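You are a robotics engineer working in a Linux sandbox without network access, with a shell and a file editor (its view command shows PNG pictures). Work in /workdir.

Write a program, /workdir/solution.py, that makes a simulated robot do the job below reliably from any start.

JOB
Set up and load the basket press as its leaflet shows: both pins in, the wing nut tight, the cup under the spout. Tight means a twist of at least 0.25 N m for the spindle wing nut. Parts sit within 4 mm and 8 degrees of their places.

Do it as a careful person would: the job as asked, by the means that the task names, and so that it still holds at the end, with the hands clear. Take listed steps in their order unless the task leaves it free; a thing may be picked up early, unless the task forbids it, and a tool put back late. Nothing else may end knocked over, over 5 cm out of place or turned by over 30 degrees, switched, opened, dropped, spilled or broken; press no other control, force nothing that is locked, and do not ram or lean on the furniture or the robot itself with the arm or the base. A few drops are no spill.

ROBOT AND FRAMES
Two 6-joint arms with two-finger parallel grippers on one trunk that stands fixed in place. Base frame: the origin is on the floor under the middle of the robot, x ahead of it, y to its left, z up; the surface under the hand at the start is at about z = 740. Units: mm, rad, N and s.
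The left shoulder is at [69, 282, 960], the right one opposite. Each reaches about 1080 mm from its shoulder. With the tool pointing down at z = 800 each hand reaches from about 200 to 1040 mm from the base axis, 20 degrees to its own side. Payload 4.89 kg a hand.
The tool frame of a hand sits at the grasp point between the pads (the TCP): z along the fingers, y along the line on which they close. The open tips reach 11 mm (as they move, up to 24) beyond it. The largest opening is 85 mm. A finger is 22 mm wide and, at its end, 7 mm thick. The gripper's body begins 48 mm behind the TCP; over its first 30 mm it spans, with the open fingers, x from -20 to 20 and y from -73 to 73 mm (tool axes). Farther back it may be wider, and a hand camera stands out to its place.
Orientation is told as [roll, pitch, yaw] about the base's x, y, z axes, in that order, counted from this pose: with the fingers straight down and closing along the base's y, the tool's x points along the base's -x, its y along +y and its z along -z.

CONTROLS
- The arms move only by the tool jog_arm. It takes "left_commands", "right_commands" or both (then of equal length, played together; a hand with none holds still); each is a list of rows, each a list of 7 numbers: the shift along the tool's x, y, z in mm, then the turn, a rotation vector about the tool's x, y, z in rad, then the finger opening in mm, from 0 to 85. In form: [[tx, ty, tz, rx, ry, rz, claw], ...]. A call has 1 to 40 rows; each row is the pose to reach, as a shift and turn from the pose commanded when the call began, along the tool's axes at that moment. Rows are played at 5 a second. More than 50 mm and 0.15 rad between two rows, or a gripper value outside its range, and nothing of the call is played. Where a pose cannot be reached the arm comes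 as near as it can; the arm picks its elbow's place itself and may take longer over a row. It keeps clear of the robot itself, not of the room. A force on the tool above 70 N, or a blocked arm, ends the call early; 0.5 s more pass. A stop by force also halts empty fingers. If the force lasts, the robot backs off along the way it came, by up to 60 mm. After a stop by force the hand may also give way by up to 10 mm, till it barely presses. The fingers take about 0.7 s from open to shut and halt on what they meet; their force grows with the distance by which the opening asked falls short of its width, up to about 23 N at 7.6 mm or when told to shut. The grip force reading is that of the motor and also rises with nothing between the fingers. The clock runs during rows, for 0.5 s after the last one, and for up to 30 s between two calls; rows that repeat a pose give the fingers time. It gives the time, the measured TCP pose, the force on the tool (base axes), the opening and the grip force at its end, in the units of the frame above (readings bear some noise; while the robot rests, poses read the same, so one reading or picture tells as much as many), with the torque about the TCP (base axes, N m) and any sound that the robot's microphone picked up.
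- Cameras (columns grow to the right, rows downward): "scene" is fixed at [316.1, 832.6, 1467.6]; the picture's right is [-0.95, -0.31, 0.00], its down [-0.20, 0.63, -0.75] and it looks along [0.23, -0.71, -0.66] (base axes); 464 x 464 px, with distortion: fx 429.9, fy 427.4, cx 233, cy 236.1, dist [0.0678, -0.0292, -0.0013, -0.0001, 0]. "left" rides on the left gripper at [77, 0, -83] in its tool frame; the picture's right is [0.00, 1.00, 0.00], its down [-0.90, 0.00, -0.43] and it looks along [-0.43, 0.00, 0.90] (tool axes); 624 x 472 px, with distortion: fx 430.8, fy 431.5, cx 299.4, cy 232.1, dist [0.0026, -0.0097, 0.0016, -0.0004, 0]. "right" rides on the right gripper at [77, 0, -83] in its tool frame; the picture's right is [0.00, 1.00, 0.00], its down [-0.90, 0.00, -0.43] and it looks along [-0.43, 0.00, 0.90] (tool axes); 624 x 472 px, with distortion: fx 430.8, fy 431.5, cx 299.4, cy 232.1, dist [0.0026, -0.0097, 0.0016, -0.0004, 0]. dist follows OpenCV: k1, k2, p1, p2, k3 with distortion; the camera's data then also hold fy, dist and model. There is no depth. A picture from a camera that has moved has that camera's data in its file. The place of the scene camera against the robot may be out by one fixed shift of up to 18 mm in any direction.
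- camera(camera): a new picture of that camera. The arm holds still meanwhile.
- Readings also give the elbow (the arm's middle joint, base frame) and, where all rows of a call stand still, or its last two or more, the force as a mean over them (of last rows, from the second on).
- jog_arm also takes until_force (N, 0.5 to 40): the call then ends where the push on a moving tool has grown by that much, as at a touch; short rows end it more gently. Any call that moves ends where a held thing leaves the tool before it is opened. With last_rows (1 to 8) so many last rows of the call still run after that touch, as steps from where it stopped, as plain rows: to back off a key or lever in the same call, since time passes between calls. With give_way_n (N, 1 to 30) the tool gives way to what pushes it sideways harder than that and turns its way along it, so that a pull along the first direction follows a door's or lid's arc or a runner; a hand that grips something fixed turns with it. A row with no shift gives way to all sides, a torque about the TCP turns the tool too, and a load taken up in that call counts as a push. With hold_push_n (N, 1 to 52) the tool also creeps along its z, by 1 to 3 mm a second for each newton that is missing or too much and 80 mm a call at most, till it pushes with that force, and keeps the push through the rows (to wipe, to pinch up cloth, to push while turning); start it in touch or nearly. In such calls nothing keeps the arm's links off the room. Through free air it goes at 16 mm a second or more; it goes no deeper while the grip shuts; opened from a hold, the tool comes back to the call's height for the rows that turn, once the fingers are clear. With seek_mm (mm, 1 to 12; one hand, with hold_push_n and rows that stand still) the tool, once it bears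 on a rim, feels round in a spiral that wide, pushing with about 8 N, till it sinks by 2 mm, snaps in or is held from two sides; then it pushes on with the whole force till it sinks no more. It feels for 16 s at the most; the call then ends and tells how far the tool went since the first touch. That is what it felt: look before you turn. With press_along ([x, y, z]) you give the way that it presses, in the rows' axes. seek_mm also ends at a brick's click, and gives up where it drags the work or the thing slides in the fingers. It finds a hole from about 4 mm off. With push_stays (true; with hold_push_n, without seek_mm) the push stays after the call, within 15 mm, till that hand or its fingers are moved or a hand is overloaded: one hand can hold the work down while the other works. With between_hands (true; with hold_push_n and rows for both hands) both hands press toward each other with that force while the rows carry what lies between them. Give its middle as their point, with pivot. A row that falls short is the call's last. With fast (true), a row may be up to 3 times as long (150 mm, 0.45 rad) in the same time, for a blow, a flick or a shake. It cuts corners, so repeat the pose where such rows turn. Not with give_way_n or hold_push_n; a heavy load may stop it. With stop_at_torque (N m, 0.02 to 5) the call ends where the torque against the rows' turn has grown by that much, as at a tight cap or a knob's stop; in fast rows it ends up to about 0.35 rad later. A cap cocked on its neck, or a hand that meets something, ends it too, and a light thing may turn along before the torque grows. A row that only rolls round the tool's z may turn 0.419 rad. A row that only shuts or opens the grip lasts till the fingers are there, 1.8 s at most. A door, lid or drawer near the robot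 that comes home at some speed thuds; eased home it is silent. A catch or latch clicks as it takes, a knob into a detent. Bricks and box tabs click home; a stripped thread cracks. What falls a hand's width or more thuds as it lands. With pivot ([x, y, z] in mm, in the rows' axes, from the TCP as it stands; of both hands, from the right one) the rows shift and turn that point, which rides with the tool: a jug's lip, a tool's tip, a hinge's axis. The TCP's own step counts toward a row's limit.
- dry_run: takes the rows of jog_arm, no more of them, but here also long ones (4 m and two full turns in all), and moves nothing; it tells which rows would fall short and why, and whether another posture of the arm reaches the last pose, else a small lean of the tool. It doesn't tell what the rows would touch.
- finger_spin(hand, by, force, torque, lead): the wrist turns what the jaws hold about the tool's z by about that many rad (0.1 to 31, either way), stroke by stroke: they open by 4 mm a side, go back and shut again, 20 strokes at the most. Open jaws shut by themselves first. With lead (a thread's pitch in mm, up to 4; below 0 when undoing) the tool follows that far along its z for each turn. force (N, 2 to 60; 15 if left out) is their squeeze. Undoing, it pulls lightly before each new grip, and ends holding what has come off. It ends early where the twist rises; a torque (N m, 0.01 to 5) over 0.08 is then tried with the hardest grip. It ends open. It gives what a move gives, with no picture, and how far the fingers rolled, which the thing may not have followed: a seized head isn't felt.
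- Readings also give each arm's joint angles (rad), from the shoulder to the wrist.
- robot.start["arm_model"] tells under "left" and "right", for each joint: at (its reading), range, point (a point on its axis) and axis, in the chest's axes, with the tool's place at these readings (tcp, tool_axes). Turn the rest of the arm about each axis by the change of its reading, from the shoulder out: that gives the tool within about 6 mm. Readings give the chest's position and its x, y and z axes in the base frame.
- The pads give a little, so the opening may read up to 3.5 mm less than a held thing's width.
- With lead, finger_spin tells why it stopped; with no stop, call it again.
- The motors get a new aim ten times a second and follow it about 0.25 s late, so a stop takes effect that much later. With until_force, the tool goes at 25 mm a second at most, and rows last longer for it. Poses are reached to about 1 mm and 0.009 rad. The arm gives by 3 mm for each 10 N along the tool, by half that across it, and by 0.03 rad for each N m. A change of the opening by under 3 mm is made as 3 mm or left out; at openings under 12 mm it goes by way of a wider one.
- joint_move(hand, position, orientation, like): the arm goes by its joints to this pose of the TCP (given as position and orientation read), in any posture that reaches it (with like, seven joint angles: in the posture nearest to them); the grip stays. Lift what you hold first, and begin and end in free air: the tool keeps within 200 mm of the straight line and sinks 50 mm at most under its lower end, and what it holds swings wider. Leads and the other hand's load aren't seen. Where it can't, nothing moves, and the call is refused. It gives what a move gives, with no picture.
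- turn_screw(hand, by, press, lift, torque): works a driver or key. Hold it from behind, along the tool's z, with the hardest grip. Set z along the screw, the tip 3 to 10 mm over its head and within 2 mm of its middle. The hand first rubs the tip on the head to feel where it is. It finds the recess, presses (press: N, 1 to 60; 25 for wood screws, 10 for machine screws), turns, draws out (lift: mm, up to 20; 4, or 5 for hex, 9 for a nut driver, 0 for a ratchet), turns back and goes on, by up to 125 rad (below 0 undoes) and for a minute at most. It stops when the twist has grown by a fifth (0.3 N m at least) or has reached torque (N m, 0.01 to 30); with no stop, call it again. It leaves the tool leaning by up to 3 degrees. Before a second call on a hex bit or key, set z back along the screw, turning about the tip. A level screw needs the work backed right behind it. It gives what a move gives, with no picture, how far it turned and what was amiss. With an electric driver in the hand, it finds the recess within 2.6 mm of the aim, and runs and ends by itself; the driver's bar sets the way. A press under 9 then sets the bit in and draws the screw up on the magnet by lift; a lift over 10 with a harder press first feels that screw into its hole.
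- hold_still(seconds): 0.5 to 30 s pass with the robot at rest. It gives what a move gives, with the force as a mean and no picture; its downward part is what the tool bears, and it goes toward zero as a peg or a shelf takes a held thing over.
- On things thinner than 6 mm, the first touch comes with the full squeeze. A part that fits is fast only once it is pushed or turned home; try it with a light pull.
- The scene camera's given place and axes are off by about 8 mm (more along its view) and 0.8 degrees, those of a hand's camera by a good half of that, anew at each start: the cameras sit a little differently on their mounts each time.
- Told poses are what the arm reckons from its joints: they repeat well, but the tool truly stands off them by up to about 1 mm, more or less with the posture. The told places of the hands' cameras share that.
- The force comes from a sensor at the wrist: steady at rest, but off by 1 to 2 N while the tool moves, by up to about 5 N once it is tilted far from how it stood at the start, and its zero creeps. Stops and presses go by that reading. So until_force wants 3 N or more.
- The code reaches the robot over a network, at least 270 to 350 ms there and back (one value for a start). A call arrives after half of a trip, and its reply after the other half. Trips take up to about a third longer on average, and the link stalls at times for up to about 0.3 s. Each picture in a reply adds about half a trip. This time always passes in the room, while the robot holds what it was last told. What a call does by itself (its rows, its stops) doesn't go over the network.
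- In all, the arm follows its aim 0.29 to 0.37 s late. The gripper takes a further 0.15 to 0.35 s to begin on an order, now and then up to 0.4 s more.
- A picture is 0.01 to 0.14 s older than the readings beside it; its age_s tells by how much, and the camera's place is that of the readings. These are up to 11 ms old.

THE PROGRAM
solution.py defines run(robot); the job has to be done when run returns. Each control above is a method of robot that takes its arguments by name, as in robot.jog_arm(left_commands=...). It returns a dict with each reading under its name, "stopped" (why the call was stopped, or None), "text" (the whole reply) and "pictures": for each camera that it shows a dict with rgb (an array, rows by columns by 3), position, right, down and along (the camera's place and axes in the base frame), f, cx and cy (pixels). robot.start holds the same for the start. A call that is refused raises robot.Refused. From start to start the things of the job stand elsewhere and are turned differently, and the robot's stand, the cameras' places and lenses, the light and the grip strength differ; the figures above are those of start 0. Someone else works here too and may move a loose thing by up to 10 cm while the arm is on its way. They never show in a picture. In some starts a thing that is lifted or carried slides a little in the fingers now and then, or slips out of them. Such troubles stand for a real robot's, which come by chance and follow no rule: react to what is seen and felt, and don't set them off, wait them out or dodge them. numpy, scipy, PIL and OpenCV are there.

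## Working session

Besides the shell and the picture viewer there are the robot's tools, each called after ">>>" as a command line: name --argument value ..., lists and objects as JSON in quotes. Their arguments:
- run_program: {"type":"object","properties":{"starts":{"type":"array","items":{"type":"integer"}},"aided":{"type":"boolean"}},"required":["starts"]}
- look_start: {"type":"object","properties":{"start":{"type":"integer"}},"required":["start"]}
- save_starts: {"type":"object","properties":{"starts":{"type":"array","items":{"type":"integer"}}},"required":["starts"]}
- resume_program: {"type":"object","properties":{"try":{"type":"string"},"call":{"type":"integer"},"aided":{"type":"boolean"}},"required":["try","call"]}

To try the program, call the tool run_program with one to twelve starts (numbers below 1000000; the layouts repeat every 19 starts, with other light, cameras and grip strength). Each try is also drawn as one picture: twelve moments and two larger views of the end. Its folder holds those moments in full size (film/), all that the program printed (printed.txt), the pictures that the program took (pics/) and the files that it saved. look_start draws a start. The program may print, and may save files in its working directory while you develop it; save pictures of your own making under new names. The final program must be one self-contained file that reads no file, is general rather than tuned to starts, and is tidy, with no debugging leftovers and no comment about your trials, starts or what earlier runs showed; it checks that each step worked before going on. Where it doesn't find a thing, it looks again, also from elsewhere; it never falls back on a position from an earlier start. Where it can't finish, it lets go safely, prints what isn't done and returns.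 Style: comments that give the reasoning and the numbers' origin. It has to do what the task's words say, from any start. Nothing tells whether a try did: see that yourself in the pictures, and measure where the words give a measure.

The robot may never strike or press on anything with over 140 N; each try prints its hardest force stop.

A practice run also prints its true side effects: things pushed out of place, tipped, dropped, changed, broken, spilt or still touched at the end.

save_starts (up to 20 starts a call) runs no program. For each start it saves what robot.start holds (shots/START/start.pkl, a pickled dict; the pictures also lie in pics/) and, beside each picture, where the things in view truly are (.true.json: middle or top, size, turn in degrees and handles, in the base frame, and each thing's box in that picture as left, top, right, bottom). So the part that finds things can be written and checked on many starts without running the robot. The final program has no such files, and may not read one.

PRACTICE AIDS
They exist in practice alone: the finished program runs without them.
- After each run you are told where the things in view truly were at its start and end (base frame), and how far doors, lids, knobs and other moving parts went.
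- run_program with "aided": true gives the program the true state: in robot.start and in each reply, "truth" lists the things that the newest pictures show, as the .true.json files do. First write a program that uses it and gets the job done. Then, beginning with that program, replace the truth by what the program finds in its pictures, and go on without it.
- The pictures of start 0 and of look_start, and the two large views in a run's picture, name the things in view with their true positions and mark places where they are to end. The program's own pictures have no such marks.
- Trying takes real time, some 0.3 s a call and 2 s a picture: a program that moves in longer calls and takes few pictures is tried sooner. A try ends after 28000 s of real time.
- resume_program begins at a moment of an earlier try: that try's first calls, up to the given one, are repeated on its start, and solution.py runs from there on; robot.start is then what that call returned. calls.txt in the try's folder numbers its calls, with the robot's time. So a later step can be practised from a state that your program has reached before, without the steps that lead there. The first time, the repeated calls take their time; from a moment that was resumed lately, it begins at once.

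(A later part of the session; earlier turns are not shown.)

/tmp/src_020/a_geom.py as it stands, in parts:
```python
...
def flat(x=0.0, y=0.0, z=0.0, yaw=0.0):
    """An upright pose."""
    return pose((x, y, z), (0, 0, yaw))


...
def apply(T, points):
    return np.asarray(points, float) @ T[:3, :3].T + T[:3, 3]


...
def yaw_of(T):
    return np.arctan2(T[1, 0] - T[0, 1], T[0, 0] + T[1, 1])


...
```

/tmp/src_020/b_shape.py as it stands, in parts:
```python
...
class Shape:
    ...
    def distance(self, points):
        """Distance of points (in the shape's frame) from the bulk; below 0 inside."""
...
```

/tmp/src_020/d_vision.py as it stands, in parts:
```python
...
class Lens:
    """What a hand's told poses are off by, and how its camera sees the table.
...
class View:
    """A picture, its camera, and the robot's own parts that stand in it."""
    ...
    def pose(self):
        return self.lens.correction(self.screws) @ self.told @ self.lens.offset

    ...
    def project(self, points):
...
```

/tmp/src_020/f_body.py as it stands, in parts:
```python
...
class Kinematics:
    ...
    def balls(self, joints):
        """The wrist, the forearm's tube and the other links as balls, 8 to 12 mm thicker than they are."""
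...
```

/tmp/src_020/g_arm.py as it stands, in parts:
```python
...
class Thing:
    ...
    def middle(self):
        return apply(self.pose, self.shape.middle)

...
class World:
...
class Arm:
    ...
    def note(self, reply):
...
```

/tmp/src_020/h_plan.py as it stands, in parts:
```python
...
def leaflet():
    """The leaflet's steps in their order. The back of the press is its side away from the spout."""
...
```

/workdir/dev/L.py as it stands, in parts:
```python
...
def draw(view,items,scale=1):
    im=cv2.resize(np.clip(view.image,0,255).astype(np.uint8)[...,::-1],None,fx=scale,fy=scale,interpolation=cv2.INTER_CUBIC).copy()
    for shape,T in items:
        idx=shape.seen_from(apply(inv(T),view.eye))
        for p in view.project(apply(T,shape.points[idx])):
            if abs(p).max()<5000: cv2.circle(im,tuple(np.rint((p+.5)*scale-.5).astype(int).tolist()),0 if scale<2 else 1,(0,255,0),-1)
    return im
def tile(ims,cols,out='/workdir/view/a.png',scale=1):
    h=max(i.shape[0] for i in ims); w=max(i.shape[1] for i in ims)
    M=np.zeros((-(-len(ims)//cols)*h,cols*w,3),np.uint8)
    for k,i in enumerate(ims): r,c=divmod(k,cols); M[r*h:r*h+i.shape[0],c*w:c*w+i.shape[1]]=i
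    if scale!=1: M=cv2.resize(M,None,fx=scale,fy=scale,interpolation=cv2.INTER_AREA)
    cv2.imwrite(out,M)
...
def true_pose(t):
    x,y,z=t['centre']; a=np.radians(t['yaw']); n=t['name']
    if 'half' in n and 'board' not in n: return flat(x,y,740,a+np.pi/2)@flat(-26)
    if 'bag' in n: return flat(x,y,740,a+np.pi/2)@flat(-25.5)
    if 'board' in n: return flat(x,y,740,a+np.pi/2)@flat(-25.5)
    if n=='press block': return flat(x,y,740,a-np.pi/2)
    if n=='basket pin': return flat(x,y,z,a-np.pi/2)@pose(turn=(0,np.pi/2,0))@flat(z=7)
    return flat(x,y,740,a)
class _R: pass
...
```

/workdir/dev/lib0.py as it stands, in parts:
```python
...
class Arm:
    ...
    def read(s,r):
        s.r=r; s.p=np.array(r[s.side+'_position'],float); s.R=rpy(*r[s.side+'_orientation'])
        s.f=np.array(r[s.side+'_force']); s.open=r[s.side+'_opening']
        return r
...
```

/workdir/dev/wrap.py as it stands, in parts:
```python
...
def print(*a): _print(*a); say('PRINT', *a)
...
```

```bash
cd /workdir; cat > dev/bagfit.py <<'E'
exec(open('/workdir/dev/L.py').read())
def samples():
    for n,side,kind,vd,ld,bl,P in pickle.load(open('/tmp/bagset.pkl','rb')):
        v=View.__new__(View); vars(v).update(vd); v.image=v.image.astype(np.float32); v.lens=Lens(); vars(v.lens).update(ld); v.blockers=[(FINGER,T) for T in bl]
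        Pt=flat(round(P[0,3]/5)*5,round(P[1,3]/5)*5,740,round(yaw_of(P)/(np.pi/2))*np.pi/2)
        places=leaflet(); k=4+(side=='front')+2*(kind=='board'); place=places[k]
        def true(pl):
            c=apply(Pt@pl.pose,(25.5,0,pl.kind.shape.middle[2]))
            ts=[t for t in v.truth if t['name']==pl.kind.name and np.linalg.norm(c-t['centre'])<14]
            if not ts: return None
            T=true_pose(ts[0]); T[2,3]=740+pl.pose[2,3]; return inv(Pt)@T
        tr=true(place)
        if tr is None: print('no truth',n,side,kind); continue
        others=[(pl.kind.shape,P@pl.pose) for pl in places[:4]]+[(pl.kind.shape,P@(true(pl) if true(pl) is not None else pl.pose)) for pl in places[4:k]]
        Ps,s=fit(PRESS,P,[v],(0.4,0.4,0.2,1e-5,1e-5,0.001),others)
        yield n,place,v,(Ps if s>0.4 else P),others+[(PRESS,P)],tr
def off(place,T):
    D=inv(place.pose)@T; return np.r_[apply(D,(25.5,0,0))[:2]-(25.5,0),np.degrees(yaw_of(D))]
def old(place,v,P,others):
    g=P@place.pose@flat(x=1)
    c,w=(fit(place.kind.shape,g,[v],s,others) for s in ((1.5,1.5,0.8,0.01,0.01,0.04),(4,4,4,0.08,0.08,0.15)))
    return w if w[1]>c[1]+0.05 else c
def evaluate(S,f,show=False):
    R={}
    for n,place,v,P,others,tr in S:
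        T,s=f(place,v,P,others); e=off(place,inv(P)@T)-off(place,tr); R.setdefault(place.name,[]).append(e)
        if show and (abs(e[:2]).max()>1.7 or abs(e[2])>2): print(n,place.name,'true',off(place,tr),'err',e,round(s,2))
    for k,e in R.items(): e=np.array(e); print('  ',k,len(e),'mean',e.mean(0),'sd',e.std(0),'max',abs(e).max(0))
if __name__=='__main__':
    S=list(samples()); evaluate(S,old,True)
    ims=[]
    for n,place,v,P,others,tr in S:
        if place.kind is MASH_BAG and (n[-2:] in('81','77','65','67','45')):
            T,s=old(place,v,P,others); c=np.rint(v.project(apply(P,(0,0,120)))).astype(int)
            im=draw(v,[(BAG,T)]); im=(255*(im/255.)**0.6).astype(np.uint8); ims.append(np.pad(im,((200,200),(200,200),(0,0)))[c[1]+30:c[1]+370,c[0]+30:c[0]+370])
    tile(ims,3)
E
time python dev/bagfit.py
```

```text
016_start48 front mash bag true [-0.5 -2.  -1. ] err [ 2.41  0.86 -0.71] 0.78
020_start67 back mash bag true [-1.5  2.   1. ] err [ 0.79 -1.02 -2.08] 0.61
020_start75 front mash bag true [-2.5  3.   4. ] err [ 2.6  -1.48 -0.31] 0.77
   back mash bag 21 mean [ 0.29 -0.13 -0.14] sd [0.51 0.54 0.87] max [1.66 1.16 2.08]
   front mash bag 19 mean [0.2  0.02 0.04] sd [0.86 0.56 0.53] max [2.6  1.48 1.52]
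   back board 19 mean [ 0.04  0.13 -0.07] sd [0.23 0.33 0.25] max [0.49 0.65 0.56]
   front board 18 mean [ 0.05  0.07 -0.03] sd [0.31 0.3  0.26] max [0.65 0.63 0.48]
real	0m11.167s
user	0m21.402s
sys	0m0.264s
```

View /workdir/view/a.png

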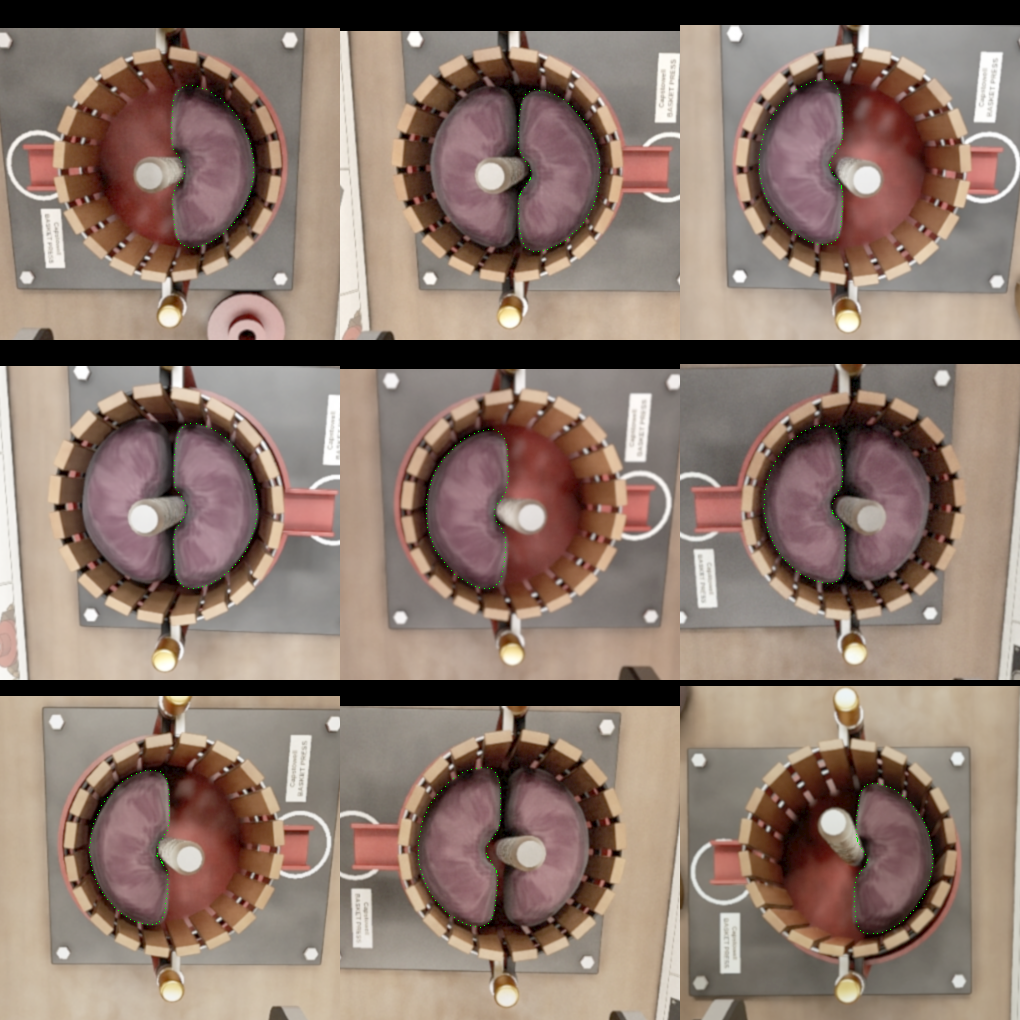

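```bash
cd /workdir; cat > dev/bagfit2.py <<'E'
exec(open('/workdir/dev/bagfit.py').read().split("if __name__")[0])
S=[s for s in samples() if s[1].kind is MASH_BAG]
rng=np.random.default_rng(0)
def mk(spreads,guesses,prefer=0.05):
    def f(place,v,P,others):
        g=P@place.pose@flat(x=rng.uniform(0,2),y=rng.uniform(-.5,.5),yaw=rng.uniform(-.01,.01))
        rs=[(fit(place.kind.shape,g@G,[v],s,others),k) for k,s in enumerate(spreads) for G in (guesses if k==0 else [np.eye(4)])]
        return max(rs,key=lambda r:r[0][1]-prefer*r[1])[0]
    return f
I=[np.eye(4)]; W=(4,4,4,0.08,0.08,0.15)
for name,f in dict(old=mk([(1.5,1.5,0.8,0.01,0.01,0.04),W],I),
   a=mk([(2,2,0.2,0.003,0.003,0.05),W],I),
   b=mk([(2,2,0.2,0.003,0.003,0.05),W],[flat(yaw=a) for a in(-.05,0,.05)]),
   c=mk([(2,2,0.2,0.003,0.003,0.05),W],[flat(x=x,yaw=a) for x in (-1.5,1.5) for a in(-.05,0,.05)]),
   d=mk([(2,2,0.2,0.003,0.003,0.05),W],[flat(x=x,yaw=a) for x in (-1.5,1.5) for a in(-.05,0,.05)],0.1)).items():
    t=time.time(); print(name); evaluate(S*3,f,name in'cd'); print(round((time.time()-t)/len(S)/3,2))
E
time python dev/bagfit2.py
```

```text
old
   back mash bag 63 mean [ 0.32 -0.07  0.04] sd [0.65 0.62 1.12] max [3.04 2.41 5.15]
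   front mash bag 57 mean [0.29 0.07 0.08] sd [0.91 0.54 0.58] max [2.87 1.49 1.85]
0.04
a
   back mash bag 63 mean [ 0.23 -0.1  -0.02] sd [0.67 0.53 1.03] max [3.35 1.4  3.09]
   front mash bag 57 mean [ 0.13 -0.03  0.03] sd [0.73 0.48 0.44] max [2.86 1.48 1.39]
0.04
b
   back mash bag 63 mean [ 0.22 -0.17 -0.11] sd [0.71 0.53 0.89] max [3.36 1.16 2.14]
   front mash bag 57 mean [ 0.03 -0.03 -0.1 ] sd [0.55 0.36 0.5 ] max [2.38 0.85 1.1 ]
0.08
c
020_start65 front mash bag true [-1.5  1.   0. ] err [ 2.33 -0.28  0.46] 0.79
020_start65 front mash bag true [-1.5  1.   0. ] err [ 2.26 -0.56  0.55] 0.79
   back mash bag 63 mean [ 0.04 -0.17 -0.07] sd [0.34 0.49 0.8 ] max [0.65 1.17 1.87]
   front mash bag 57 mean [ 0.   -0.04 -0.13] sd [0.53 0.36 0.43] max [2.33 0.94 0.81]
0.13
d
   back mash bag 63 mean [ 0.05 -0.2  -0.12] sd [0.36 0.51 0.85] max [0.72 1.32 1.93]
   front mash bag 57 mean [-0.09 -0.02 -0.11] sd [0.31 0.32 0.49] max [0.57 0.79 0.81]
0.14
real	1m0.017s
user	1m58.285s
sys	0m0.236s
```

```bash
cd /workdir; cat runs/023_start65/printed.txt | cut -c1-260; cat runs/022_start65/printed.txt | cut -c1-200 | head -20; grep room runs/023_start65/trace.txt | head -20; cat src/f_body.py | sed -n 1,128p; cat dev/t10.py dev/t11.py | head -60
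```

```text
back mash bag 0 6 (0, 4, 0) tool [ 0.16  2.09 -0.19] moved [0.3  2.29] -0.001 F [-0.3 -3.4  6.2] E [661.0, 111.0, 832.0] yaw -87.0 tilt 0 1.5] TRUE [661.0, 113.0, 832.0] yaw -87.0
back mash bag 0 6 (0, -4, 0) tool [ 1.29 -3.21 -0.13] moved [ 0.89 -2.75] 0.008 F [0.4 1.1 6.3] E [661.0, 113.0, 832.0] yaw -87.0 tilt 0 1.8] TRUE [662.0, 110.0, 832.0] yaw -87.0
back mash bag 0 12 (0, 4, 0) tool [ 0.49  1.12 -0.11] moved [0.13 2.05] -0.003 F [ 0.1 -5.4 12.3] E [662.0, 110.0, 832.0] yaw -87.0 tilt 0 1.9] TRUE [662.0, 113.0, 832.0] yaw -86.0
back mash bag 0 12 (0, -4, 0) tool [ 1.55 -1.62 -0.25] moved [ 0.6  -2.64] 0.003 F [-1.4  5.5 12.8] E [662.0, 113.0, 832.0] yaw -86.0 tilt 0 2. ] TRUE [663.0, 110.0, 832.0] yaw -86.0
back mash bag 0 8 (3, 0, 0) tool [ 1.42 -0.29  0.04] moved [ 1.07 -0.19] -0.004 F [-5.5  1.   9.7] E [663.0, 110.0, 832.0] yaw -86.0 tilt 0 2.2] TRUE [664.0, 110.0, 832.0] yaw -87.0
back mash bag 0 8 (-3, 0, 0) tool [ 0.37  0.02 -0.17] moved [-1.45  0.2 ] -0.002 F [ 4.3 -1.2  7.7] E [664.0, 110.0, 832.0] yaw -87.0 tilt 0 2.2] TRUE [662.0, 110.0, 832.0] yaw -87.0
back mash bag 30 8 (0, 2, 0.08) tool [ 1.27  1.07 -0.1 ] moved [-0.11  0.12] 0.002 F [ 2.8 -1.6  7.3] E [662.0, 110.0, 832.0] yaw -87.0 tilt 0 2.1] TRUE [662.0, 110.0, 832.0] yaw -87.0
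back mash bag 30 8 (0, -2, -0.08) tool [ 0.7  -1.23 -0.1 ] moved [ 0.95 -0.77] -0.035 F [-0.7  2.1  8.6] E [662.0, 110.0, 832.0] yaw -87.0 tilt 0 2.1] TRUE [663.0, 109.0, 832.0] yaw -89.0
front mash bag 0 6 (0, 4, 0) tool [-0.71  3.74 -4.16] moved [0.01 0.04] 0.0 F [-8.3  5.6  5.4] UE [611.0, 110.0, 832.0] yaw 89.0 tilt 0  1.5] TRUE [611.0, 110.0, 832.0] yaw 89.0
front mash bag 0 12 (0, 4, 0) tool [-1.76  1.19 -6.49] moved [0.22 0.86] 0.003 F [-6.9 11.   9.7] UE [611.0, 110.0, 832.0] yaw 89.0 tilt 0  1.5] TRUE [611.0, 109.0, 832.0] yaw 89.0
front mash bag 0 8 (3, 0, 0) tool [ 1.52  0.3  -9.3 ] moved [-0.04  0.03] 0.0 F [-2.1  0.2  8.3] UE [611.0, 109.0, 832.0] yaw 89.0 tilt 0  1.7] TRUE [611.0, 109.0, 832.0] yaw 89.0
front mash bag 30 8 (0, 2, 0.08) tool [-0.46  1.72 -0.16] moved [-0.02  0.03] 0.002 F [-0.4  2.2  8.2] UE [611.0, 109.0, 832.0] yaw 89.0 tilt 0  1.8] TRUE [611.0, 109.0, 832.0] yaw 89.0
back board 0 6 (0, 4, 0) tool [-0.89  2.   -0.01] moved [-0.28  1.05] -0.0 F [ 0.3 -3.7  6.1] E [661.0, 111.0, 865.0] yaw -89.0 tilt 0 0.4] TRUE [660.0, 112.0, 865.0] yaw -89.0
back board 0 12 (0, 4, 0) tool [ 0.07  1.7  -0.1 ] moved [0.04 0.03] 0.001 F [ 0.5 -4.9 10.8] E [660.0, 112.0, 865.0] yaw -89.0 tilt 0 0.5] TRUE [661.0, 112.0, 865.0] yaw -89.0
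back board 0 8 (3, 0, 0) tool [1.56 0.16 0.21] moved [1.84 0.02] -0.0 F [-3.6  0.6  7.4] E [661.0, 112.0, 865.0] yaw -89.0 tilt 0 0.3] TRUE [662.0, 112.0, 865.0] yaw -89.0
back board 30 8 (0, 2, 0.08) tool [ 1.05  1.47 -0.1 ] moved [-0.43  0.52] 0.002 F [ 1.  -1.1  8. ] E [662.0, 112.0, 865.0] yaw -89.0 tilt 0 0.7] TRUE [662.0, 113.0, 865.0] yaw -89.0
left_position [454.2, 95.4, 935.9]
left_orientation [-0.021, 0.077, 1.328]
left_joint angles [0.387, 0.113, 0.0, 2.018, 2.162, 1.499, 1.719]
left_elbow [101.9, 394.9, 1382.1]
left_force [-20.0, 13.6, -19.5]
right_position [555.4, 58.4, 1037.9]
Traceback (most recent call last):
  File "solution.py", line 5, in run
    raise ZeroDivisionError
ZeroDivisionError
[166 470s] room 6.706906318664551 0.0003686808440765965
[176 492s] room 6.685347204189343 0.009675668395226822
[186 512s] room 8.279909204067522 0.009794746059558879
[196 532s] room 7.962674458516869 0.008312642574714868
[206 552s] room 8.514686946215178 0.008192489451773977
[216 572s] room 7.566372871398926 0.00721630331373424
[226 591s] room 6.606335163116455 0.007044175875652314
[236 610s] room 7.3102498054504395 0.005506750702861218
[265 670s] room -0.014719009399414062 0.06889256484054229
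[275 691s] room -0.014719009399414062 0.06749729109031444
[285 711s] room 0.014693260192871094 0.21611845830189402
[295 730s] room 6.67083215713501 0.2356522498668432
[324 793s] room 6.757447938677005 0.0005049297110493178
[334 815s] room 6.230901974468811 0.001135011619903814
[344 835s] room 6.222339382314834 0.001594175941843634
[354 854s] room 5.912079640943007 0.0021906767563710794
# --------------------------------------------------------------------------------------
# The robot's body: gripper outline (measured from pictures of one hand) and arm geometry.
# --------------------------------------------------------------------------------------
WIDE = 85.0
FINGER = Shape(Solid(box(-11.5, 11.5, 0, 7.5), -38, 0.5, edges=""),
               Solid(box(-11.5, 11.5, 7, 14), -38, -5, edges=""),
               Solid(box(-16, 16, -2, 34), -58, -34, edges=""))


def tip_reach(opening):
    """How far the fingertips stand past the TCP: they swing on a 57 mm link, from 11 to 24.7."""
    return np.sqrt(57.15 ** 2 - (opening / 2 - 5.2) ** 2) - 32.4


def finger_poses(opening):
    return [flat(yaw=turn) @ pose((0, opening / 2, tip_reach(opening))) for turn in (0, np.pi)]


def beads(a, b, radius, spacing=None):
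    """Balls (x, y, z, radius) that fill the rod from a to b."""
    a, b = np.array(a, float), np.array(b, float)
    count = int(np.linalg.norm(b - a) / (spacing or 0.7 * radius)) + 2
    return np.c_[np.linspace(a, b, count), np.full(count, float(radius))]


@functools.lru_cache(maxsize=None)
def gripper_balls(opening):
    """The gripper as balls in the tool's frame; the radii hold a margin, none at the pads."""
    y, tip = opening / 2, tip_reach(opening)
    knuckle = (66 - 0.08 * (WIDE - opening), -88 + 0.27 * (WIDE - opening))
    side = [beads((x, y + dy, tip), (x, y + dy, tip - 37), 0, 5)
            for x in (-11, -5.5, 0, 5.5, 11) for dy in (0, 7)]
    side += [beads((x, y + 13, tip - 7), (x, y + 13, tip - 37), 0.5, 6) for x in (-8, 0, 8)]
    for x in (-1, 1):
        side += [beads((7 * x, y + 7, tip - 44), (7 * x, y + 25, tip - 48), 8.5),
                 beads((7 * x, y + 25, tip - 48), (7 * x, *knuckle), 8.5),
                 beads((8 * x, y + 7, tip - 44), (13 * x, 13, -77), 8.5)]
    side += [beads((0, 6, -66), (0, 26, -84), 19)]
    side = np.vstack(side)
    return np.vstack([side, side * (1, -1, 1, 1), beads((0, 0, -125), (0, 0, -200), 44),
                      beads((-36, 0, -100), (-36, 0, -110), 26), beads((45, 0, -118), (82, 0, -100), 22)])


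class Kinematics:
    """A six-joint arm with an offset wrist, in the posture it starts in (elbow up)."""

    def __init__(self, model, chest, outward):
        points = apply(chest, model["point"])
        self.base, self.outward = points[0], outward
        self.limits = np.array(model["range"], float)[[0, 1, 3, 4, 5, 6]]
        self.shoulder_in = np.linalg.norm(points[1] - points[0])
        self.wrist_in = np.linalg.norm(points[5] - points[4])
        self.forearm = np.linalg.norm(points[4] - points[3])
        across = unit(points[0] - points[1])
        self.elbow_in = (points[0] - points[3]) @ across
        self.upper_arm = np.linalg.norm(np.cross(points[3] - points[1], across))
        axis = chest[:3, :3] @ np.array(model["axis"][5], float)
        tcp = apply(chest, model["tcp"])
        self.wrist_link = abs((points[6] - points[5]) @ axis)
        self.tool_length = np.linalg.norm(np.cross(tcp - points[5], axis))

    def _frame(self, heading):
        return np.array([np.cos(heading), np.sin(heading), 0]), np.array([-np.sin(heading), np.cos(heading), 0])

    def solve(self, T, slack=0.05):
        """Joint angles for a tool pose, or None if it lies out of reach or near a joint's end."""
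        axis = T[:3, 2]
        wrist = T[:3, 3] - self.tool_length * axis - self.base
        offset, distance = self.elbow_in + self.wrist_in, np.hypot(wrist[0], wrist[1])
        if distance < 1.5 * offset:
            return None
        heading = np.arctan2(wrist[1], wrist[0]) + self.outward * np.arcsin(offset / distance)
        ahead, left = self._frame(heading)
        swing = np.arccos(np.clip(-self.outward * axis @ left, -1, 1))
        # Pointing inward the wrist is singular; folded outward, the hand meets the forearm at 2.6.
        if not 0.4 + slack < swing < 2.45 - slack:
            return None
        link = unit(np.cross(axis, left))
        forward, rise = (wrist - self.wrist_link * link) @ ahead, (wrist - self.wrist_link * link)[2]
        bend = (forward ** 2 + rise ** 2 - self.upper_arm ** 2 - self.forearm ** 2) / (2 * self.upper_arm * self.forearm)
        if not -1 < bend < np.cos(0.2 + slack):  # an arm almost straight follows badly
            return None
        elbow = np.arccos(bend)
        shoulder = np.arctan2(forward, rise) - np.arctan2(self.forearm * np.sin(elbow),
                                                          self.upper_arm + self.forearm * bend)
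        pitch = np.arctan2(-link[2], link @ ahead)
        roll = np.arctan2(np.cross(-link, T[:3, 0]) @ axis, -link @ T[:3, 0])
        joints = np.array([-self.outward * heading, shoulder, elbow, shoulder + elbow - pitch, swing,
                           -self.outward * roll])
        inside = (joints > self.limits[:, 0] + slack) & (joints < self.limits[:, 1] - slack)
        return joints if inside.all() else None

    def chain(self, joints):
        """Elbow, the three wrist points, the sideways direction and the tool's pose."""
        ahead, left = self._frame(-self.outward * joints[0])
        inward = -self.outward * left
        shoulder, fore, pitch = joints[1], joints[1] + joints[2], joints[1] + joints[2] - joints[3]
        elbow = self.base + self.elbow_in * inward + self.upper_arm * (np.sin(shoulder) * ahead + np.cos(shoulder) * UP)
        first = elbow + self.forearm * (np.sin(fore) * ahead + np.cos(fore) * UP)
        second = first + self.wrist_in * inward
        link = np.cos(pitch) * ahead - np.sin(pitch) * UP
        third = second + self.wrist_link * link
        axis = np.sin(joints[4]) * np.cross(left, link) + np.cos(joints[4]) * inward
        T = np.eye(4)
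        T[:3] = np.c_[-link, np.cross(link, axis), axis, third + self.tool_length * axis]
        return elbow, first, second, third, inward, T @ flat(yaw=-self.outward * joints[5])

    def tool(self, joints):
        return self.chain(joints)[-1]

    def screws(self, joints):
        """How each joint shifts and turns the hand, per rad: one column a joint, in the base frame."""
        back = inv(self.tool(joints))
        return np.transpose([twist_of(self.tool(joints + step) @ back) for step in 1e-4 * np.eye(6)]) / 1e-4

    def balls(self, joints):
        """The wrist, the forearm's tube and the other links as balls, 8 to 12 mm thicker than they are."""
        elbow, first, second, third, inward, T = self.chain(joints)
        link, axis, fore = unit(third - second), T[:3, 2], unit(first - elbow)
        upper, shoulder = elbow + (self.shoulder_in - self.elbow_in) * inward, self.base + self.shoulder_in * inward
        wrist = [beads(first, second, 50), beads(second - 20 * link, third, 50),
                 beads(third - 20 * axis, third + 40 * axis, 48)]
        links = [np.array([(*first - 20 * inward, 49), (*first + 30 * fore, 45)]),
                 beads(elbow, upper + 10 * inward, 63, spacing=25), beads(upper, shoulder, 60, spacing=30),
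                 beads(shoulder, self.base, 72), beads(self.base, self.base - 160 * UP, 80)]
        return np.vstack(wrist), beads(elbow, first, 50, spacing=20), np.vstack(links)


from_t9=open("/workdir/dev/t9.py").read(); exec(from_t9[:from_t9.rindex("if __na"+"me__")])
def make_job(n):
    w,arms=make(n); j=Job.__new__(Job); j.world,j.arms,j.places=w,arms,leaflet()
    f=f'/workdir/dev/surv/floor{n}.pkl'
    if not os.path.exists(f):
        views,lens,truth,P=calibrated_survey(n); views=[v for v in views if v.lens is not lens['scene']]; learn_wood(views,740)
        pickle.dump(j.chart(views,*AREA).bare([t for t in w.things if t.kind]),open(f,'wb'))
    w.floor_plan=pickle.load(open(f,'rb')); return j
if __name__=='__main__':
  for n in map(int,sys.argv[1:]):
    j=make_job(n); P=j.world.press.pose; line=f'{n}:'; t0=time.time()
    for pl in j.places:
        line+=f" {pl.name.split()[-1][:3]}:"
        if pl.drop: j.aim_beside_twin(pl)
        for k in range(4):
            t1=time.time()
            try: m,t,d=j.choose(pl)
            except Trouble: t=[t for t in j.world.things if t.kind is pl.kind and not t.place][-1]; line+=f'STUCK{t.middle.round()}'; T=P@pl.pose; break
            if time.time()-t1>10: line+=f'[{time.time()-t1:.0f}s]'
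            if m==j.drag: line+=f'{d[0].side[0]}drag{d[2].round()}>'; t.pose=shifted(t.pose,d[2]); continue
            arm,g,T=d[:3]
            line+=f"{arm.side[0]}{taking_cost(arm,t,g):.1f}/{np.degrees(slant_of(t.pose@g.tool)):.0f}"
            if m==j.bring: break
            t.pose=T; line+='>'
        t.place=pl; t.pose=T; pl.thing=t
    print(line,round(time.time()-t0),flush=True)
_s=open("/workdir/dev/t10.py").read(); exec(_s[:_s.rindex("if __na"+"me__")])
def stage(n,k):
    j=make_job(n); P=j.world.press.pose
    for pl in j.places[:k]:
        t=[t for t in j.world.things if t.kind is pl.kind and not t.place][0]; t.place=pl; pl.thing=t; t.pose=P@pl.pose
    return j
def parts(arm,T,opening,ignore=()):
    q=arm.kinematics.solve(T,0.12)
    if q is None: return 'noIK'
    h=moved(T,gripper_balls(round(opening))); w,tb,l=arm.kinematics.balls(q); b=h[h[:,3]>8]; W=arm.world
    return dict(tab=h[:,2].min()-740,self=ball_gap(b,l),hand=W.clearance(b,ignore),wrist=W.clearance(w,ignore),links=W.clearance(l,ignore),fing=W.clearance(h[h[:,3]<=8],ignore),tube=W.clearance(tb,ignore))
if __name__=='__main__':
  for n,k,c in ((1,2,(751,-79)),(17,2,(741,-26)),(6,2,(680,-109)),(14,2,(548,-293)),(18,2,(685,-320)),(5,2,(925,-478)),(12,11,(944,-166)),(2,6,(1047,39)),(2,6,(979,-188))):
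    j=stage(n,k); t=min((t for t in j.world.things if t.kind and not t.place),key=lambda t:np.hypot(*(t.middle[:2]-c))); t0=time.time()
    G=spare_grasps(t,740)+GRASPS[t.kind]
    R=sorted(((g.cost+taking_cost(a,t,g),i,a.side) for a in j.arms for i,g in enumerate(G)))
    print(n,t.kind.name,len(G),'feasible',sum(r[0]<np.inf for r in R),[(round(r[0],1),G[r[1]].width,G[r[1]].opening,r[2],round(np.degrees(slant_of(t.pose@G[r[1]].tool)))) for r in R[:3]],round(time.time()-t0))
    if R[0][0]==np.inf:
        B=sorted(((a.room(t.pose@g.tool,g.opening),i,a.side,a) for a in j.arms for i,g in enumerate(G)),key=lambda x:-x[0])
        for b in B[:3]:
            g=G[b[1]]; T=t.pose@g.tool; print('   ',b[:3],g.width,round(np.degrees(slant_of(T))),parts(b[3],T,g.opening),[round(b[3].room(U,o,(t,)),1) for U,o in ((T@flat(z=-55),g.opening),(T@flat(z=-85),85),(shifted(T,100*UP),g.width))])
```

```bash
cd /workdir; cat > /tmp/q1.py <<'E'
exec(open('/workdir/dev/L.py').read())
s,L=pickle.load(open('/workdir/runs/020_start81/log.pkl','rb'))
S=pickle.load(open('/workdir/runs/020_start81/state2.pkl','rb'))
r=_R(); r.start=s; w=World(740.); arms={k:Arm(r,k,w) for k in('left','right')}; arms['left'].other,arms['right'].other=arms['right'],arms['left']
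E=[T for k,T,m,p in S['things'] if k=='E']; print([(apply(T,EASEL.middle),np.degrees(yaw_of(T@inv(EASEL_REST)))) for T in E])
seen={}
for n,k,rep in L:
    for t in (rep or {}).get('truth') or []:
        if 'leaflet' in t['name']: seen[(t['name'],tuple(t['centre']),t['yaw'])]=t['size']
print(seen)
key='hardest press of base, trunk or arm so far'
for i,(n,k,rep) in enumerate(L[105:128],106):
    if n=='camera': continue
    a=arms['right']; a.note(rep); wr,tb,li=a.kinematics.balls(a.joints)
    d=[[round(float((EASEL.distance(apply(inv(T),b[:,:3]))-b[:,3]).min()),1) for b in (wr,tb,li)] for T in E]
    print(i,rep.get(key),a.told[:3,3],a.force,d,rep['stopped'], np.array(rep['right_elbow']))
    if i==119:
        T=E[int(np.argmin([x[1] for x in d]))]; dd=EASEL.distance(apply(inv(T),tb[:,:3])); print(np.c_[tb[:,:3],dd,apply(inv(T),tb[:,:3])])
E
python /tmp/q1.py
```

```text
[(array([1061.95,  -83.02,  872.5 ]), np.float64(-2.087310344286475)), (array([ 770.54, -661.19,  872.5 ]), np.float64(179.9395205569711)), (array([1075.43,  748.29,  872.5 ]), np.float64(-0.6199476714922102))]
{('press leaflet', (1060.0, -81.0, 873.0), -92.0): [420.0, 193.0, 265.0], ('siphon leaflet', (771.0, -660.0, 873.0), 90.0): [420.0, 193.0, 265.0], ('siphon leaflet', (770.0, -660.0, 873.0), 90.0): [420.0, 193.0, 265.0], ('siphon leaflet', (753.0, -657.0, 873.0), 92.0): [420.0, 193.0, 265.0]}
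106 None [ 840.4 -139.1  923.2] [-0.3  1.4  3.1] [[169.3, 310.8, 290.6], [89.5, 61.1, 89.7], [824.8, 1000.4, 997.8]] None [ 411.9 -434.  1198.2]
107 None [ 840.8 -140.   885.8] [-0.2  1.1  4.1] [[150.6, 300.4, 280.7], [53.4, 28.6, 53.5], [821.6, 998.5, 996.1]] stopped in row 32 (right hand): the force on the tool changed by as much as was asked; the commanded pose now lies on the row's line, as far along as the tool got [ 420.1 -434.9 1186.3]
108 None [ 840.8 -140.   885.9] [0.  0.6 3.1] [[151.1, 300.4, 280.7], [53.4, 28.6, 53.5], [821.7, 998.5, 996.1]] None [ 420.1 -434.9 1186.3]
109 None [ 841.1 -139.1  976.5] [-0.2  0.8  2.2] [[194.1, 337.5, 321.5], [144.4, 108.2, 144.5], [832.0, 1010.9, 1008.9]] None [ 403.9 -434.1 1210.1]
110 None [ 861.5 -225.6  943.5] [0.4 1.7 2.9] [[177.9, 355.2, 343.4], [132.7, 83.7, 131.1], [906.2, 1075.4, 1050.6]] None [ 421.  -471.9 1179. ]
112 None [ 861.5 -225.6  943.4] [0.3 1.5 2.8] [[177.9, 355.7, 344.0], [133.7, 84.7, 132.1], [906.2, 1075.6, 1050.6]] None [ 421.  -471.9 1179. ]
113 None [ 922.9 -458.   830.9] [ 0.4  1.5 -0.6] [[159.5, 317.2, 301.0], [70.4, 31.2, 69.7], [912.3, 1046.5, 1036.6]] None [ 431.1 -461.9 1163.1]
115 None [ 919.4 -470.   853.5] [ 1.4  1.4 -0.2] [[226.4, 387.3, 382.1], [122.9, 56.8, 119.5], [1013.0, 1141.5, 1058.7]] None [ 440.  -512.  1127.1]
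117 None [ 914.8 -462.4  820.5] [ 0.5 -0.1  0.1] [[205.3, 371.7, 362.6], [84.6, 33.0, 81.3], [996.7, 1127.0, 1057.3]] None [ 436.8 -506.1 1138. ]
118 37 N [ 912.8 -456.1  779.5] [1.1 0.1 0.7] [[191.3, 364.7, 353.0], [40.7, -1.4, 37.4], [989.0, 1121.5, 1053.6]] None [ 439.9 -504.1 1131. ]
119 37 N [ 910.9 -454.4  771.8] [0.9 0.4 2.7] [[188.0, 361.3, 350.3], [39.1, -5.0, 35.7], [986.8, 1119.3, 1052.2]] None [ 441.1 -504.  1128.1]
[[ 441.18 -503.62 1128.25  300.77  426.03  388.25  157.22]
 [ 459.56 -508.   1123.01  282.35  407.65  383.01  152.86]
 [ 477.93 -512.38 1117.78  263.09  389.27  377.78  148.5 ]
 [ 496.31 -516.76 1112.55  244.81  370.89  372.55  144.14]
 [ 514.69 -521.14 1107.32  226.12  352.51  367.32  139.78]
 [ 533.06 -525.52 1102.08  207.18  334.13  362.08  135.42]
 [ 551.44 -529.9  1096.85  189.32  315.75  356.85  131.06]
 [ 569.81 -534.28 1091.62  170.97  297.37  351.62  126.7 ]
 [ 588.19 -538.66 1086.39  153.31  278.98  346.39  122.34]
 [ 606.56 -543.04 1081.16  137.23  260.6   341.16  117.98]
 [ 624.94 -547.42 1075.92  122.68  242.22  335.92  113.62]
 [ 643.32 -551.8  1070.69  113.21  223.84  330.69  109.25]
 [ 661.69 -556.18 1065.46   91.9   205.46  325.46  104.89]
 [ 680.07 -560.56 1060.23   72.1   187.08  320.23  100.53]
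 [ 698.44 -564.94 1054.99   55.13  168.7   314.99   96.17]
 [ 716.82 -569.32 1049.76   45.    150.32  309.76   91.81]
 [ 735.19 -573.7  1044.53   45.13  131.94  304.53   87.45]
 [ 753.57 -578.08 1039.3    51.1   113.56  299.3    83.09]
 [ 771.94 -582.46 1034.07   61.77   95.18  294.07   78.73]
 [ 790.32 -586.84 1028.83   75.13   76.8   288.83   74.37]
 [ 808.7  -591.22 1023.6    89.07   58.42  283.6    70.01]]
120 37 N [ 910.5 -454.5  860.9] [ 0.9  0.4 -0.6] [[223.8, 382.0, 374.6], [122.0, 67.1, 118.7], [995.4, 1126.3, 1060.3]] None [ 430.2 -501.  1154.1]
122 37 N [557.4  20.5 848.9] [ 0.7 -0.3  0.1] [[545.8, 562.9, 547.8], [339.5, 339.5, 320.5], [745.5, 872.6, 855.0]] None [ 241.1 -298.  1324.9]
124 37 N [558.2  20.9 785.7] [0.8 0.2 0. ] [[518.4, 545.8, 523.4], [333.4, 333.4, 314.2], [724.3, 860.2, 839.1]] None [ 274. -277. 1299.]
125 37 N [558.2  21.2 772.2] [0.9 0.8 0.8] [[512.1, 538.9, 516.6], [333.5, 333.5, 315.0], [719.5, 855.5, 834.8]] stopped in row 9 (right hand): the force on the tool changed by as much as was asked; the commanded pose now lies on the row's line, as far along as the tool got [ 281.1 -272.9 1292. ]
126 37 N [558.2  21.2 772.3] [0.6 0.8 0.4] [[512.1, 538.9, 516.6], [333.5, 333.5, 315.0], [719.5, 855.5, 834.8]] None [ 281.1 -272.9 1292. ]
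127 37 N [557.8  20.7 831.9] [ 0.8 -0.2 -1.1] [[541.6, 559.9, 545.6], [337.5, 337.5, 318.4], [742.3, 870.4, 852.9]] None [ 249.8 -292.  1318.1]
128 37 N [ 341.6 -599.1 1140.9] [ 1.2  0.3 -0.7] [[838.7, 986.7, 816.9], [460.9, 606.8, 476.1], [1341.2, 1394.6, 1192.1]] None [ -37.1 -264.  1342.9]
```

```bash
cd /workdir; cat >> /tmp/q1.py <<'E'
last=None
for i,(n,k,rep) in enumerate(L,1):
    for t in (rep or {}).get('truth') or []:
        if 'siphon leaflet' in t['name'] and t['centre']!=last: last=t['centre']; print(i,n,t)
print({rep.get(key) for n,k,rep in L if rep})
E
python /tmp/q1.py | tail -6; ls runs/020_start81; cat runs/020_start81/calls.txt | sed -n 112,122p | cut -c1-200
```

```text
127 37 N [557.8  20.7 831.9] [ 0.8 -0.2 -1.1] [[541.6, 559.9, 545.6], [337.5, 337.5, 318.4], [742.3, 870.4, 852.9]] None [ 249.8 -292.  1318.1]
128 37 N [ 341.6 -599.1 1140.9] [ 1.2  0.3 -0.7] [[838.7, 986.7, 816.9], [460.9, 606.8, 476.1], [1341.2, 1394.6, 1192.1]] None [ -37.1 -264.  1342.9]
23 jog_arm {'name': 'siphon leaflet', 'centre': [771.0, -660.0, 873.0], 'size': [420.0, 193.0, 265.0], 'yaw': 90.0, 'tilt': 0, 'foot_top_z': [740.0, 1005.0]}
118 jog_arm {'name': 'siphon leaflet', 'centre': [770.0, -660.0, 873.0], 'size': [420.0, 193.0, 265.0], 'yaw': 90.0, 'tilt': 0, 'foot_top_z': [740.0, 1007.0]}
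119 jog_arm {'name': 'siphon leaflet', 'centre': [753.0, -657.0, 873.0], 'size': [420.0, 193.0, 265.0], 'yaw': 92.0, 'tilt': 0, 'foot_top_z': [740.0, 1005.0]}
{None, '37 N'}
cal.pkl
calls.txt
film
film.png
fit_052_000_half.png
fit_057_001_half.png
fit_057_002_half.png
fit_059_003_half.png
fit_059_004_half.png
fit_059_005_press.png
fit_062_006_half.png
fit_062_007_half.png
fit_062_008_press.png
fit_068_009_press.png
fit_068_010_half.png
fit_068_011_half.png
fit_071_012_half.png
fit_076_013_half.png
fit_076_014_half.png
fit_078_015_half.png
fit_078_016_half.png
fit_078_017_press.png
fit_081_018_half.png
fit_081_019_half.png
fit_081_020_press.png
fit_089_021_press.png
fit_089_022_half.png
fit_089_023_half.png
fit_095_024_pin.png
fit_100_025_pin.png
fit_100_026_pin.png
fit_102_027_pin.png
fit_102_028_pin.png
fit_102_029_press.png
fit_102_030_press.png
fit_102_031_half.png
fit_102_032_half.png
fit_102_033_press.png
fit_102_034_half.png
fit_102_035_half.png
fit_105_036_pin.png
fit_105_037_pin.png
fit_105_038_press.png
fit_105_039_press.png
fit_105_040_half.png
fit_105_041_half.png
fit_105_042_press.png
fit_105_043_half.png
fit_105_044_half.png
fit_111_045_press.png
fit_111_046_pin.png
fit_111_047_pin.png
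fit_116_048_pin.png
fit_121_049_pin.png
fit_121_050_pin.png
fit_123_051_pin.png
fit_123_052_pin.png
fit_132_053_pin.png
fit_138_054_bag.png
fit_138_055_board.png
fit_148_056_pin.png
fit_153_057_pin.png
fit_153_058_pin.png
fit_156_059_pin.png
fit_156_060_pin.png
fit_156_061_press.png
fit_156_062_press.png
fit_156_063_half.png
fit_156_064_half.png
fit_156_065_press.png
fit_156_066_half.png
fit_156_067_half.png
fit_159_068_pin.png
fit_159_069_pin.png
fit_159_070_press.png
fit_159_071_press.png
fit_159_072_half.png
fit_159_073_half.png
fit_159_074_press.png
fit_159_075_half.png
fit_159_076_half.png
fit_165_077_press.png
fit_165_078_pin.png
fit_165_079_pin.png
fit_169_080_bag.png
fit_174_081_bag.png
fit_174_082_bag.png
fit_176_083_bag.png
fit_176_084_bag.png
fit_176_085_press.png
fit_179_086_bag.png
fit_179_087_bag.png
fit_179_088_press.png
fit_185_089_press.png
fit_185_090_bag.png
fit_185_091_bag.png
fit_188_092_bag.png
fit_193_093_bag.png
fit_193_094_bag.png
fit_195_095_bag.png
fit_195_096_bag.png
fit_195_097_press.png
fit_198_098_bag.png
fit_198_099_bag.png
fit_198_100_press.png
fit_203_101_bag.png
fit_203_102_bag.png
fit_203_103_press.png
fit_206_104_bag.png
fit_206_105_bag.png
fit_206_106_press.png
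fit_211_107_bag.png
fit_211_108_bag.png
fit_211_109_press.png
fit_214_110_bag.png
fit_214_111_bag.png
fit_214_112_press.png
fit_220_113_bag.png
fit_220_114_bag.png
fit_230_115_board.png
fit_230_116_nut.png
fit_230_117_block.png
fit_230_118_block.png
fit_232_119_bag.png
fit_237_120_bag.png
fit_237_121_bag.png
fit_239_122_bag.png
fit_239_123_bag.png
fit_239_124_press.png
fit_242_125_bag.png
fit_242_126_bag.png
fit_242_127_press.png
fit_247_128_bag.png
fit_247_129_bag.png
fit_247_130_press.png
fit_250_131_bag.png
fit_250_132_bag.png
fit_250_133_press.png
fit_255_134_bag.png
fit_255_135_bag.png
fit_255_136_press.png
fit_258_137_bag.png
fit_258_138_bag.png
fit_258_139_press.png
fit_264_140_bag.png
fit_264_141_bag.png
fit_274_142_board.png
fit_274_143_nut.png
fit_274_144_block.png
fit_274_145_block.png
fit_276_146_bag.png
fit_281_147_bag.png
fit_281_148_bag.png
fit_283_149_bag.png
fit_283_150_bag.png
fit_283_151_press.png
fit_286_152_bag.png
fit_286_153_bag.png
fit_286_154_press.png
fit_291_155_bag.png
fit_291_156_bag.png
fit_291_157_press.png
fit_294_158_bag.png
fit_294_159_bag.png
fit_294_160_press.png
fit_299_161_bag.png
fit_299_162_bag.png
fit_299_163_press.png
fit_302_164_bag.png
fit_302_165_bag.png
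fit_302_166_press.png
fit_308_167_bag.png
fit_308_168_bag.png
fit_318_169_board.png
fit_318_170_nut.png
fit_318_171_block.png
fit_318_172_block.png
fit_320_173_bag.png
fit_325_174_bag.png
fit_325_175_bag.png
fit_327_176_bag.png
fit_327_177_bag.png
fit_327_178_press.png
fit_330_179_bag.png
fit_330_180_bag.png
fit_330_181_press.png
fit_335_182_bag.png
fit_335_183_bag.png
fit_335_184_press.png
fit_338_185_bag.png
fit_338_186_bag.png
fit_338_187_press.png
fit_343_188_bag.png
fit_343_189_bag.png
fit_343_190_press.png
fit_346_191_bag.png
fit_346_192_bag.png
fit_346_193_press.png
fit_352_194_bag.png
fit_352_195_bag.png
fit_362_196_board.png
fit_362_197_nut.png
fit_362_198_block.png
fit_362_199_block.png
fit_364_200_bag.png
fit_369_201_bag.png
fit_369_202_bag.png
fit_371_203_bag.png
fit_371_204_bag.png
fit_371_205_press.png
fit_374_206_bag.png
fit_374_207_bag.png
fit_374_208_press.png
fit_379_209_bag.png
fit_379_210_bag.png
fit_379_211_press.png
fit_382_212_bag.png
fit_382_213_bag.png
fit_382_214_press.png
fit_387_215_bag.png
fit_387_216_bag.png
fit_387_217_press.png
fit_390_218_bag.png
fit_390_219_bag.png
fit_390_220_press.png
fit_396_221_bag.png
fit_396_222_bag.png
fit_406_223_board.png
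fit_406_224_nut.png
fit_406_225_block.png
fit_406_226_block.png
fit_408_227_bag.png
fit_413_228_bag.png
fit_413_229_bag.png
fit_415_230_bag.png
fit_415_231_bag.png
fit_415_232_press.png
fit_418_233_bag.png
fit_418_234_bag.png
fit_418_235_press.png
fit_423_236_bag.png
fit_423_237_bag.png
fit_423_238_press.png
fit_426_239_bag.png
fit_426_240_bag.png
fit_426_241_press.png
fit_431_242_bag.png
fit_431_243_bag.png
fit_431_244_press.png
fit_434_245_bag.png
fit_434_246_bag.png
fit_434_247_press.png
fit_440_248_bag.png
fit_440_249_bag.png
fit_450_250_board.png
fit_450_251_nut.png
fit_450_252_block.png
fit_450_253_block.png
fit_452_254_bag.png
fit_457_255_bag.png
fit_457_256_bag.png
fit_459_257_bag.png
fit_459_258_bag.png
fit_459_259_press.png
fit_462_260_bag.png
fit_462_261_bag.png
fit_462_262_press.png
fit_467_263_bag.png
fit_467_264_bag.png
fit_467_265_press.png
fit_470_266_bag.png
fit_470_267_bag.png
fit_470_268_press.png
fit_475_269_bag.png
fit_475_270_bag.png
fit_475_271_press.png
fit_478_272_bag.png
fit_478_273_bag.png
fit_478_274_press.png
fit_484_275_bag.png
fit_484_276_bag.png
fit_494_277_board.png
fit_494_278_nut.png
fit_494_279_block.png
fit_494_280_block.png
fit_496_281_bag.png
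fit_501_282_bag.png
fit_501_283_bag.png
fit_503_284_bag.png
fit_503_285_bag.png
fit_503_286_press.png
fit_506_287_bag.png
fit_506_288_bag.png
fit_506_289_press.png
fit_511_290_bag.png
fit_511_291_bag.png
fit_511_292_press.png
fit_514_293_bag.png
fit_514_294_bag.png
fit_514_295_press.png
fit_519_296_bag.png
fit_519_297_bag.png
fit_519_298_press.png
fit_522_299_bag.png
fit_522_300_bag.png
fit_522_301_press.png
fit_528_302_bag.png
fit_528_303_bag.png
fit_538_304_board.png
fit_538_305_nut.png
fit_538_306_block.png
fit_538_307_block.png
fit_540_308_bag.png
fit_545_309_bag.png
fit_545_310_bag.png
fit_547_311_bag.png
fit_547_312_bag.png
fit_547_313_press.png
fit_550_314_bag.png
fit_550_315_bag.png
fit_550_316_press.png
fit_555_317_bag.png
fit_555_318_bag.png
fit_555_319_press.png
fit_558_320_bag.png
fit_558_321_bag.png
fit_558_322_press.png
fit_563_323_bag.png
fit_563_324_bag.png
fit_563_325_press.png
fit_566_326_bag.png
fit_566_327_bag.png
fit_566_328_press.png
fit_572_329_bag.png
fit_572_330_bag.png
fit_582_331_board.png
fit_582_332_nut.png
fit_582_333_block.png
fit_582_334_block.png
fit_584_335_bag.png
fit_589_336_bag.png
fit_589_337_bag.png
fit_591_338_bag.png
fit_591_339_bag.png
fit_591_340_press.png
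fit_594_341_bag.png
fit_594_342_bag.png
fit_594_343_press.png
fit_599_344_bag.png
fit_599_345_bag.png
fit_599_346_press.png
fit_602_347_bag.png
fit_602_348_bag.png
fit_602_349_press.png
fit_607_350_bag.png
fit_607_351_bag.png
fit_607_352_press.png
fit_610_353_bag.png
fit_610_354_bag.png
fit_610_355_press.png
fit_616_356_bag.png
fit_616_357_bag.png
fit_626_358_board.png
fit_626_359_nut.png
fit_626_360_block.png
fit_626_361_block.png
fit_628_362_bag.png
fit_633_363_bag.png
fit_633_364_bag.png
fit_635_365_bag.png
fit_635_366_bag.png
fit_635_367_press.png
fit_638_368_bag.png
fit_638_369_bag.png
fit_638_370_press.png
fit_643_371_bag.png
fit_643_372_bag.png
fit_643_373_press.png
fit_646_374_bag.png
fit_646_375_bag.png
fit_646_376_press.png
fit_651_377_bag.png
fit_651_378_bag.png
fit_651_379_press.png
fit_654_380_bag.png
fit_654_381_bag.png
fit_654_382_press.png
fit_660_383_bag.png
fit_660_384_bag.png
fit_670_385_board.png
fit_670_386_nut.png
fit_670_387_block.png
fit_670_388_block.png
fit_672_389_bag.png
fit_677_390_bag.png
fit_677_391_bag.png
fit_679_392_bag.png
fit_679_393_bag.png
fit_679_394_press.png
fit_682_395_bag.png
fit_682_396_bag.png
fit_682_397_press.png
fit_687_398_bag.png
fit_687_399_bag.png
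fit_687_400_press.png
fit_690_401_bag.png
fit_690_402_bag.png
fit_690_403_press.png
fit_695_404_bag.png
fit_695_405_bag.png
fit_695_406_press.png
fit_698_407_bag.png
fit_698_408_bag.png
fit_698_409_press.png
fit_704_410_bag.png
fit_704_411_bag.png
fit_714_412_board.png
fit_714_413_nut.png
fit_714_414_block.png
fit_714_415_block.png
fit_716_416_bag.png
fit_721_417_bag.png
fit_721_418_bag.png
fit_723_419_bag.png
fit_723_420_bag.png
fit_723_421_press.png
fit_726_422_bag.png
fit_726_423_bag.png
fit_726_424_press.png
fit_731_425_bag.png
fit_731_426_bag.png
fit_731_427_press.png
fit_734_428_bag.png
fit_734_429_bag.png
fit_734_430_press.png
fit_739_431_bag.png
fit_739_432_bag.png
fit_739_433_press.png
fit_742_434_bag.png
fit_742_435_bag.png
fit_742_436_press.png
fit_748_437_bag.png
fit_748_438_bag.png
fit_758_439_board.png
fit_758_440_nut.png
fit_758_441_block.png
fit_758_442_block.png
fit_760_443_bag.png
fit_765_444_bag.png
fit_765_445_bag.png
fit_767_446_bag.png
fit_767_447_bag.png
fit_767_448_press.png
fit_770_449_bag.png
fit_770_450_bag.png
fit_770_451_press.png
fit_775_452_bag.png
fit_775_453_bag.png
fit_775_454_press.png
fit_778_455_bag.png
fit_778_456_bag.png
fit_778_457_press.png
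fit_783_458_bag.png
fit_783_459_bag.png
fit_783_460_press.png
fit_786_461_bag.png
fit_786_462_bag.png
fit_786_463_press.png
fit_792_464_bag.png
fit_792_465_bag.png
log.pkl
pics
printed.txt
solution.py
state0.pkl
state1.pkl
state2.pkl
state3.pkl
state4.pkl
state5.pkl
trace.txt
112 317.5 s jog_arm
113 325.8 s jog_arm
114 326.2 s camera
115 329.2 s jog_arm
116 329.6 s camera
117 331.4 s jog_arm
118 334.4 s jog_arm
119 336.4 s jog_arm
120 339.0 s jog_arm
121 339.3 s camera
122 345.6 s jog_arm
```

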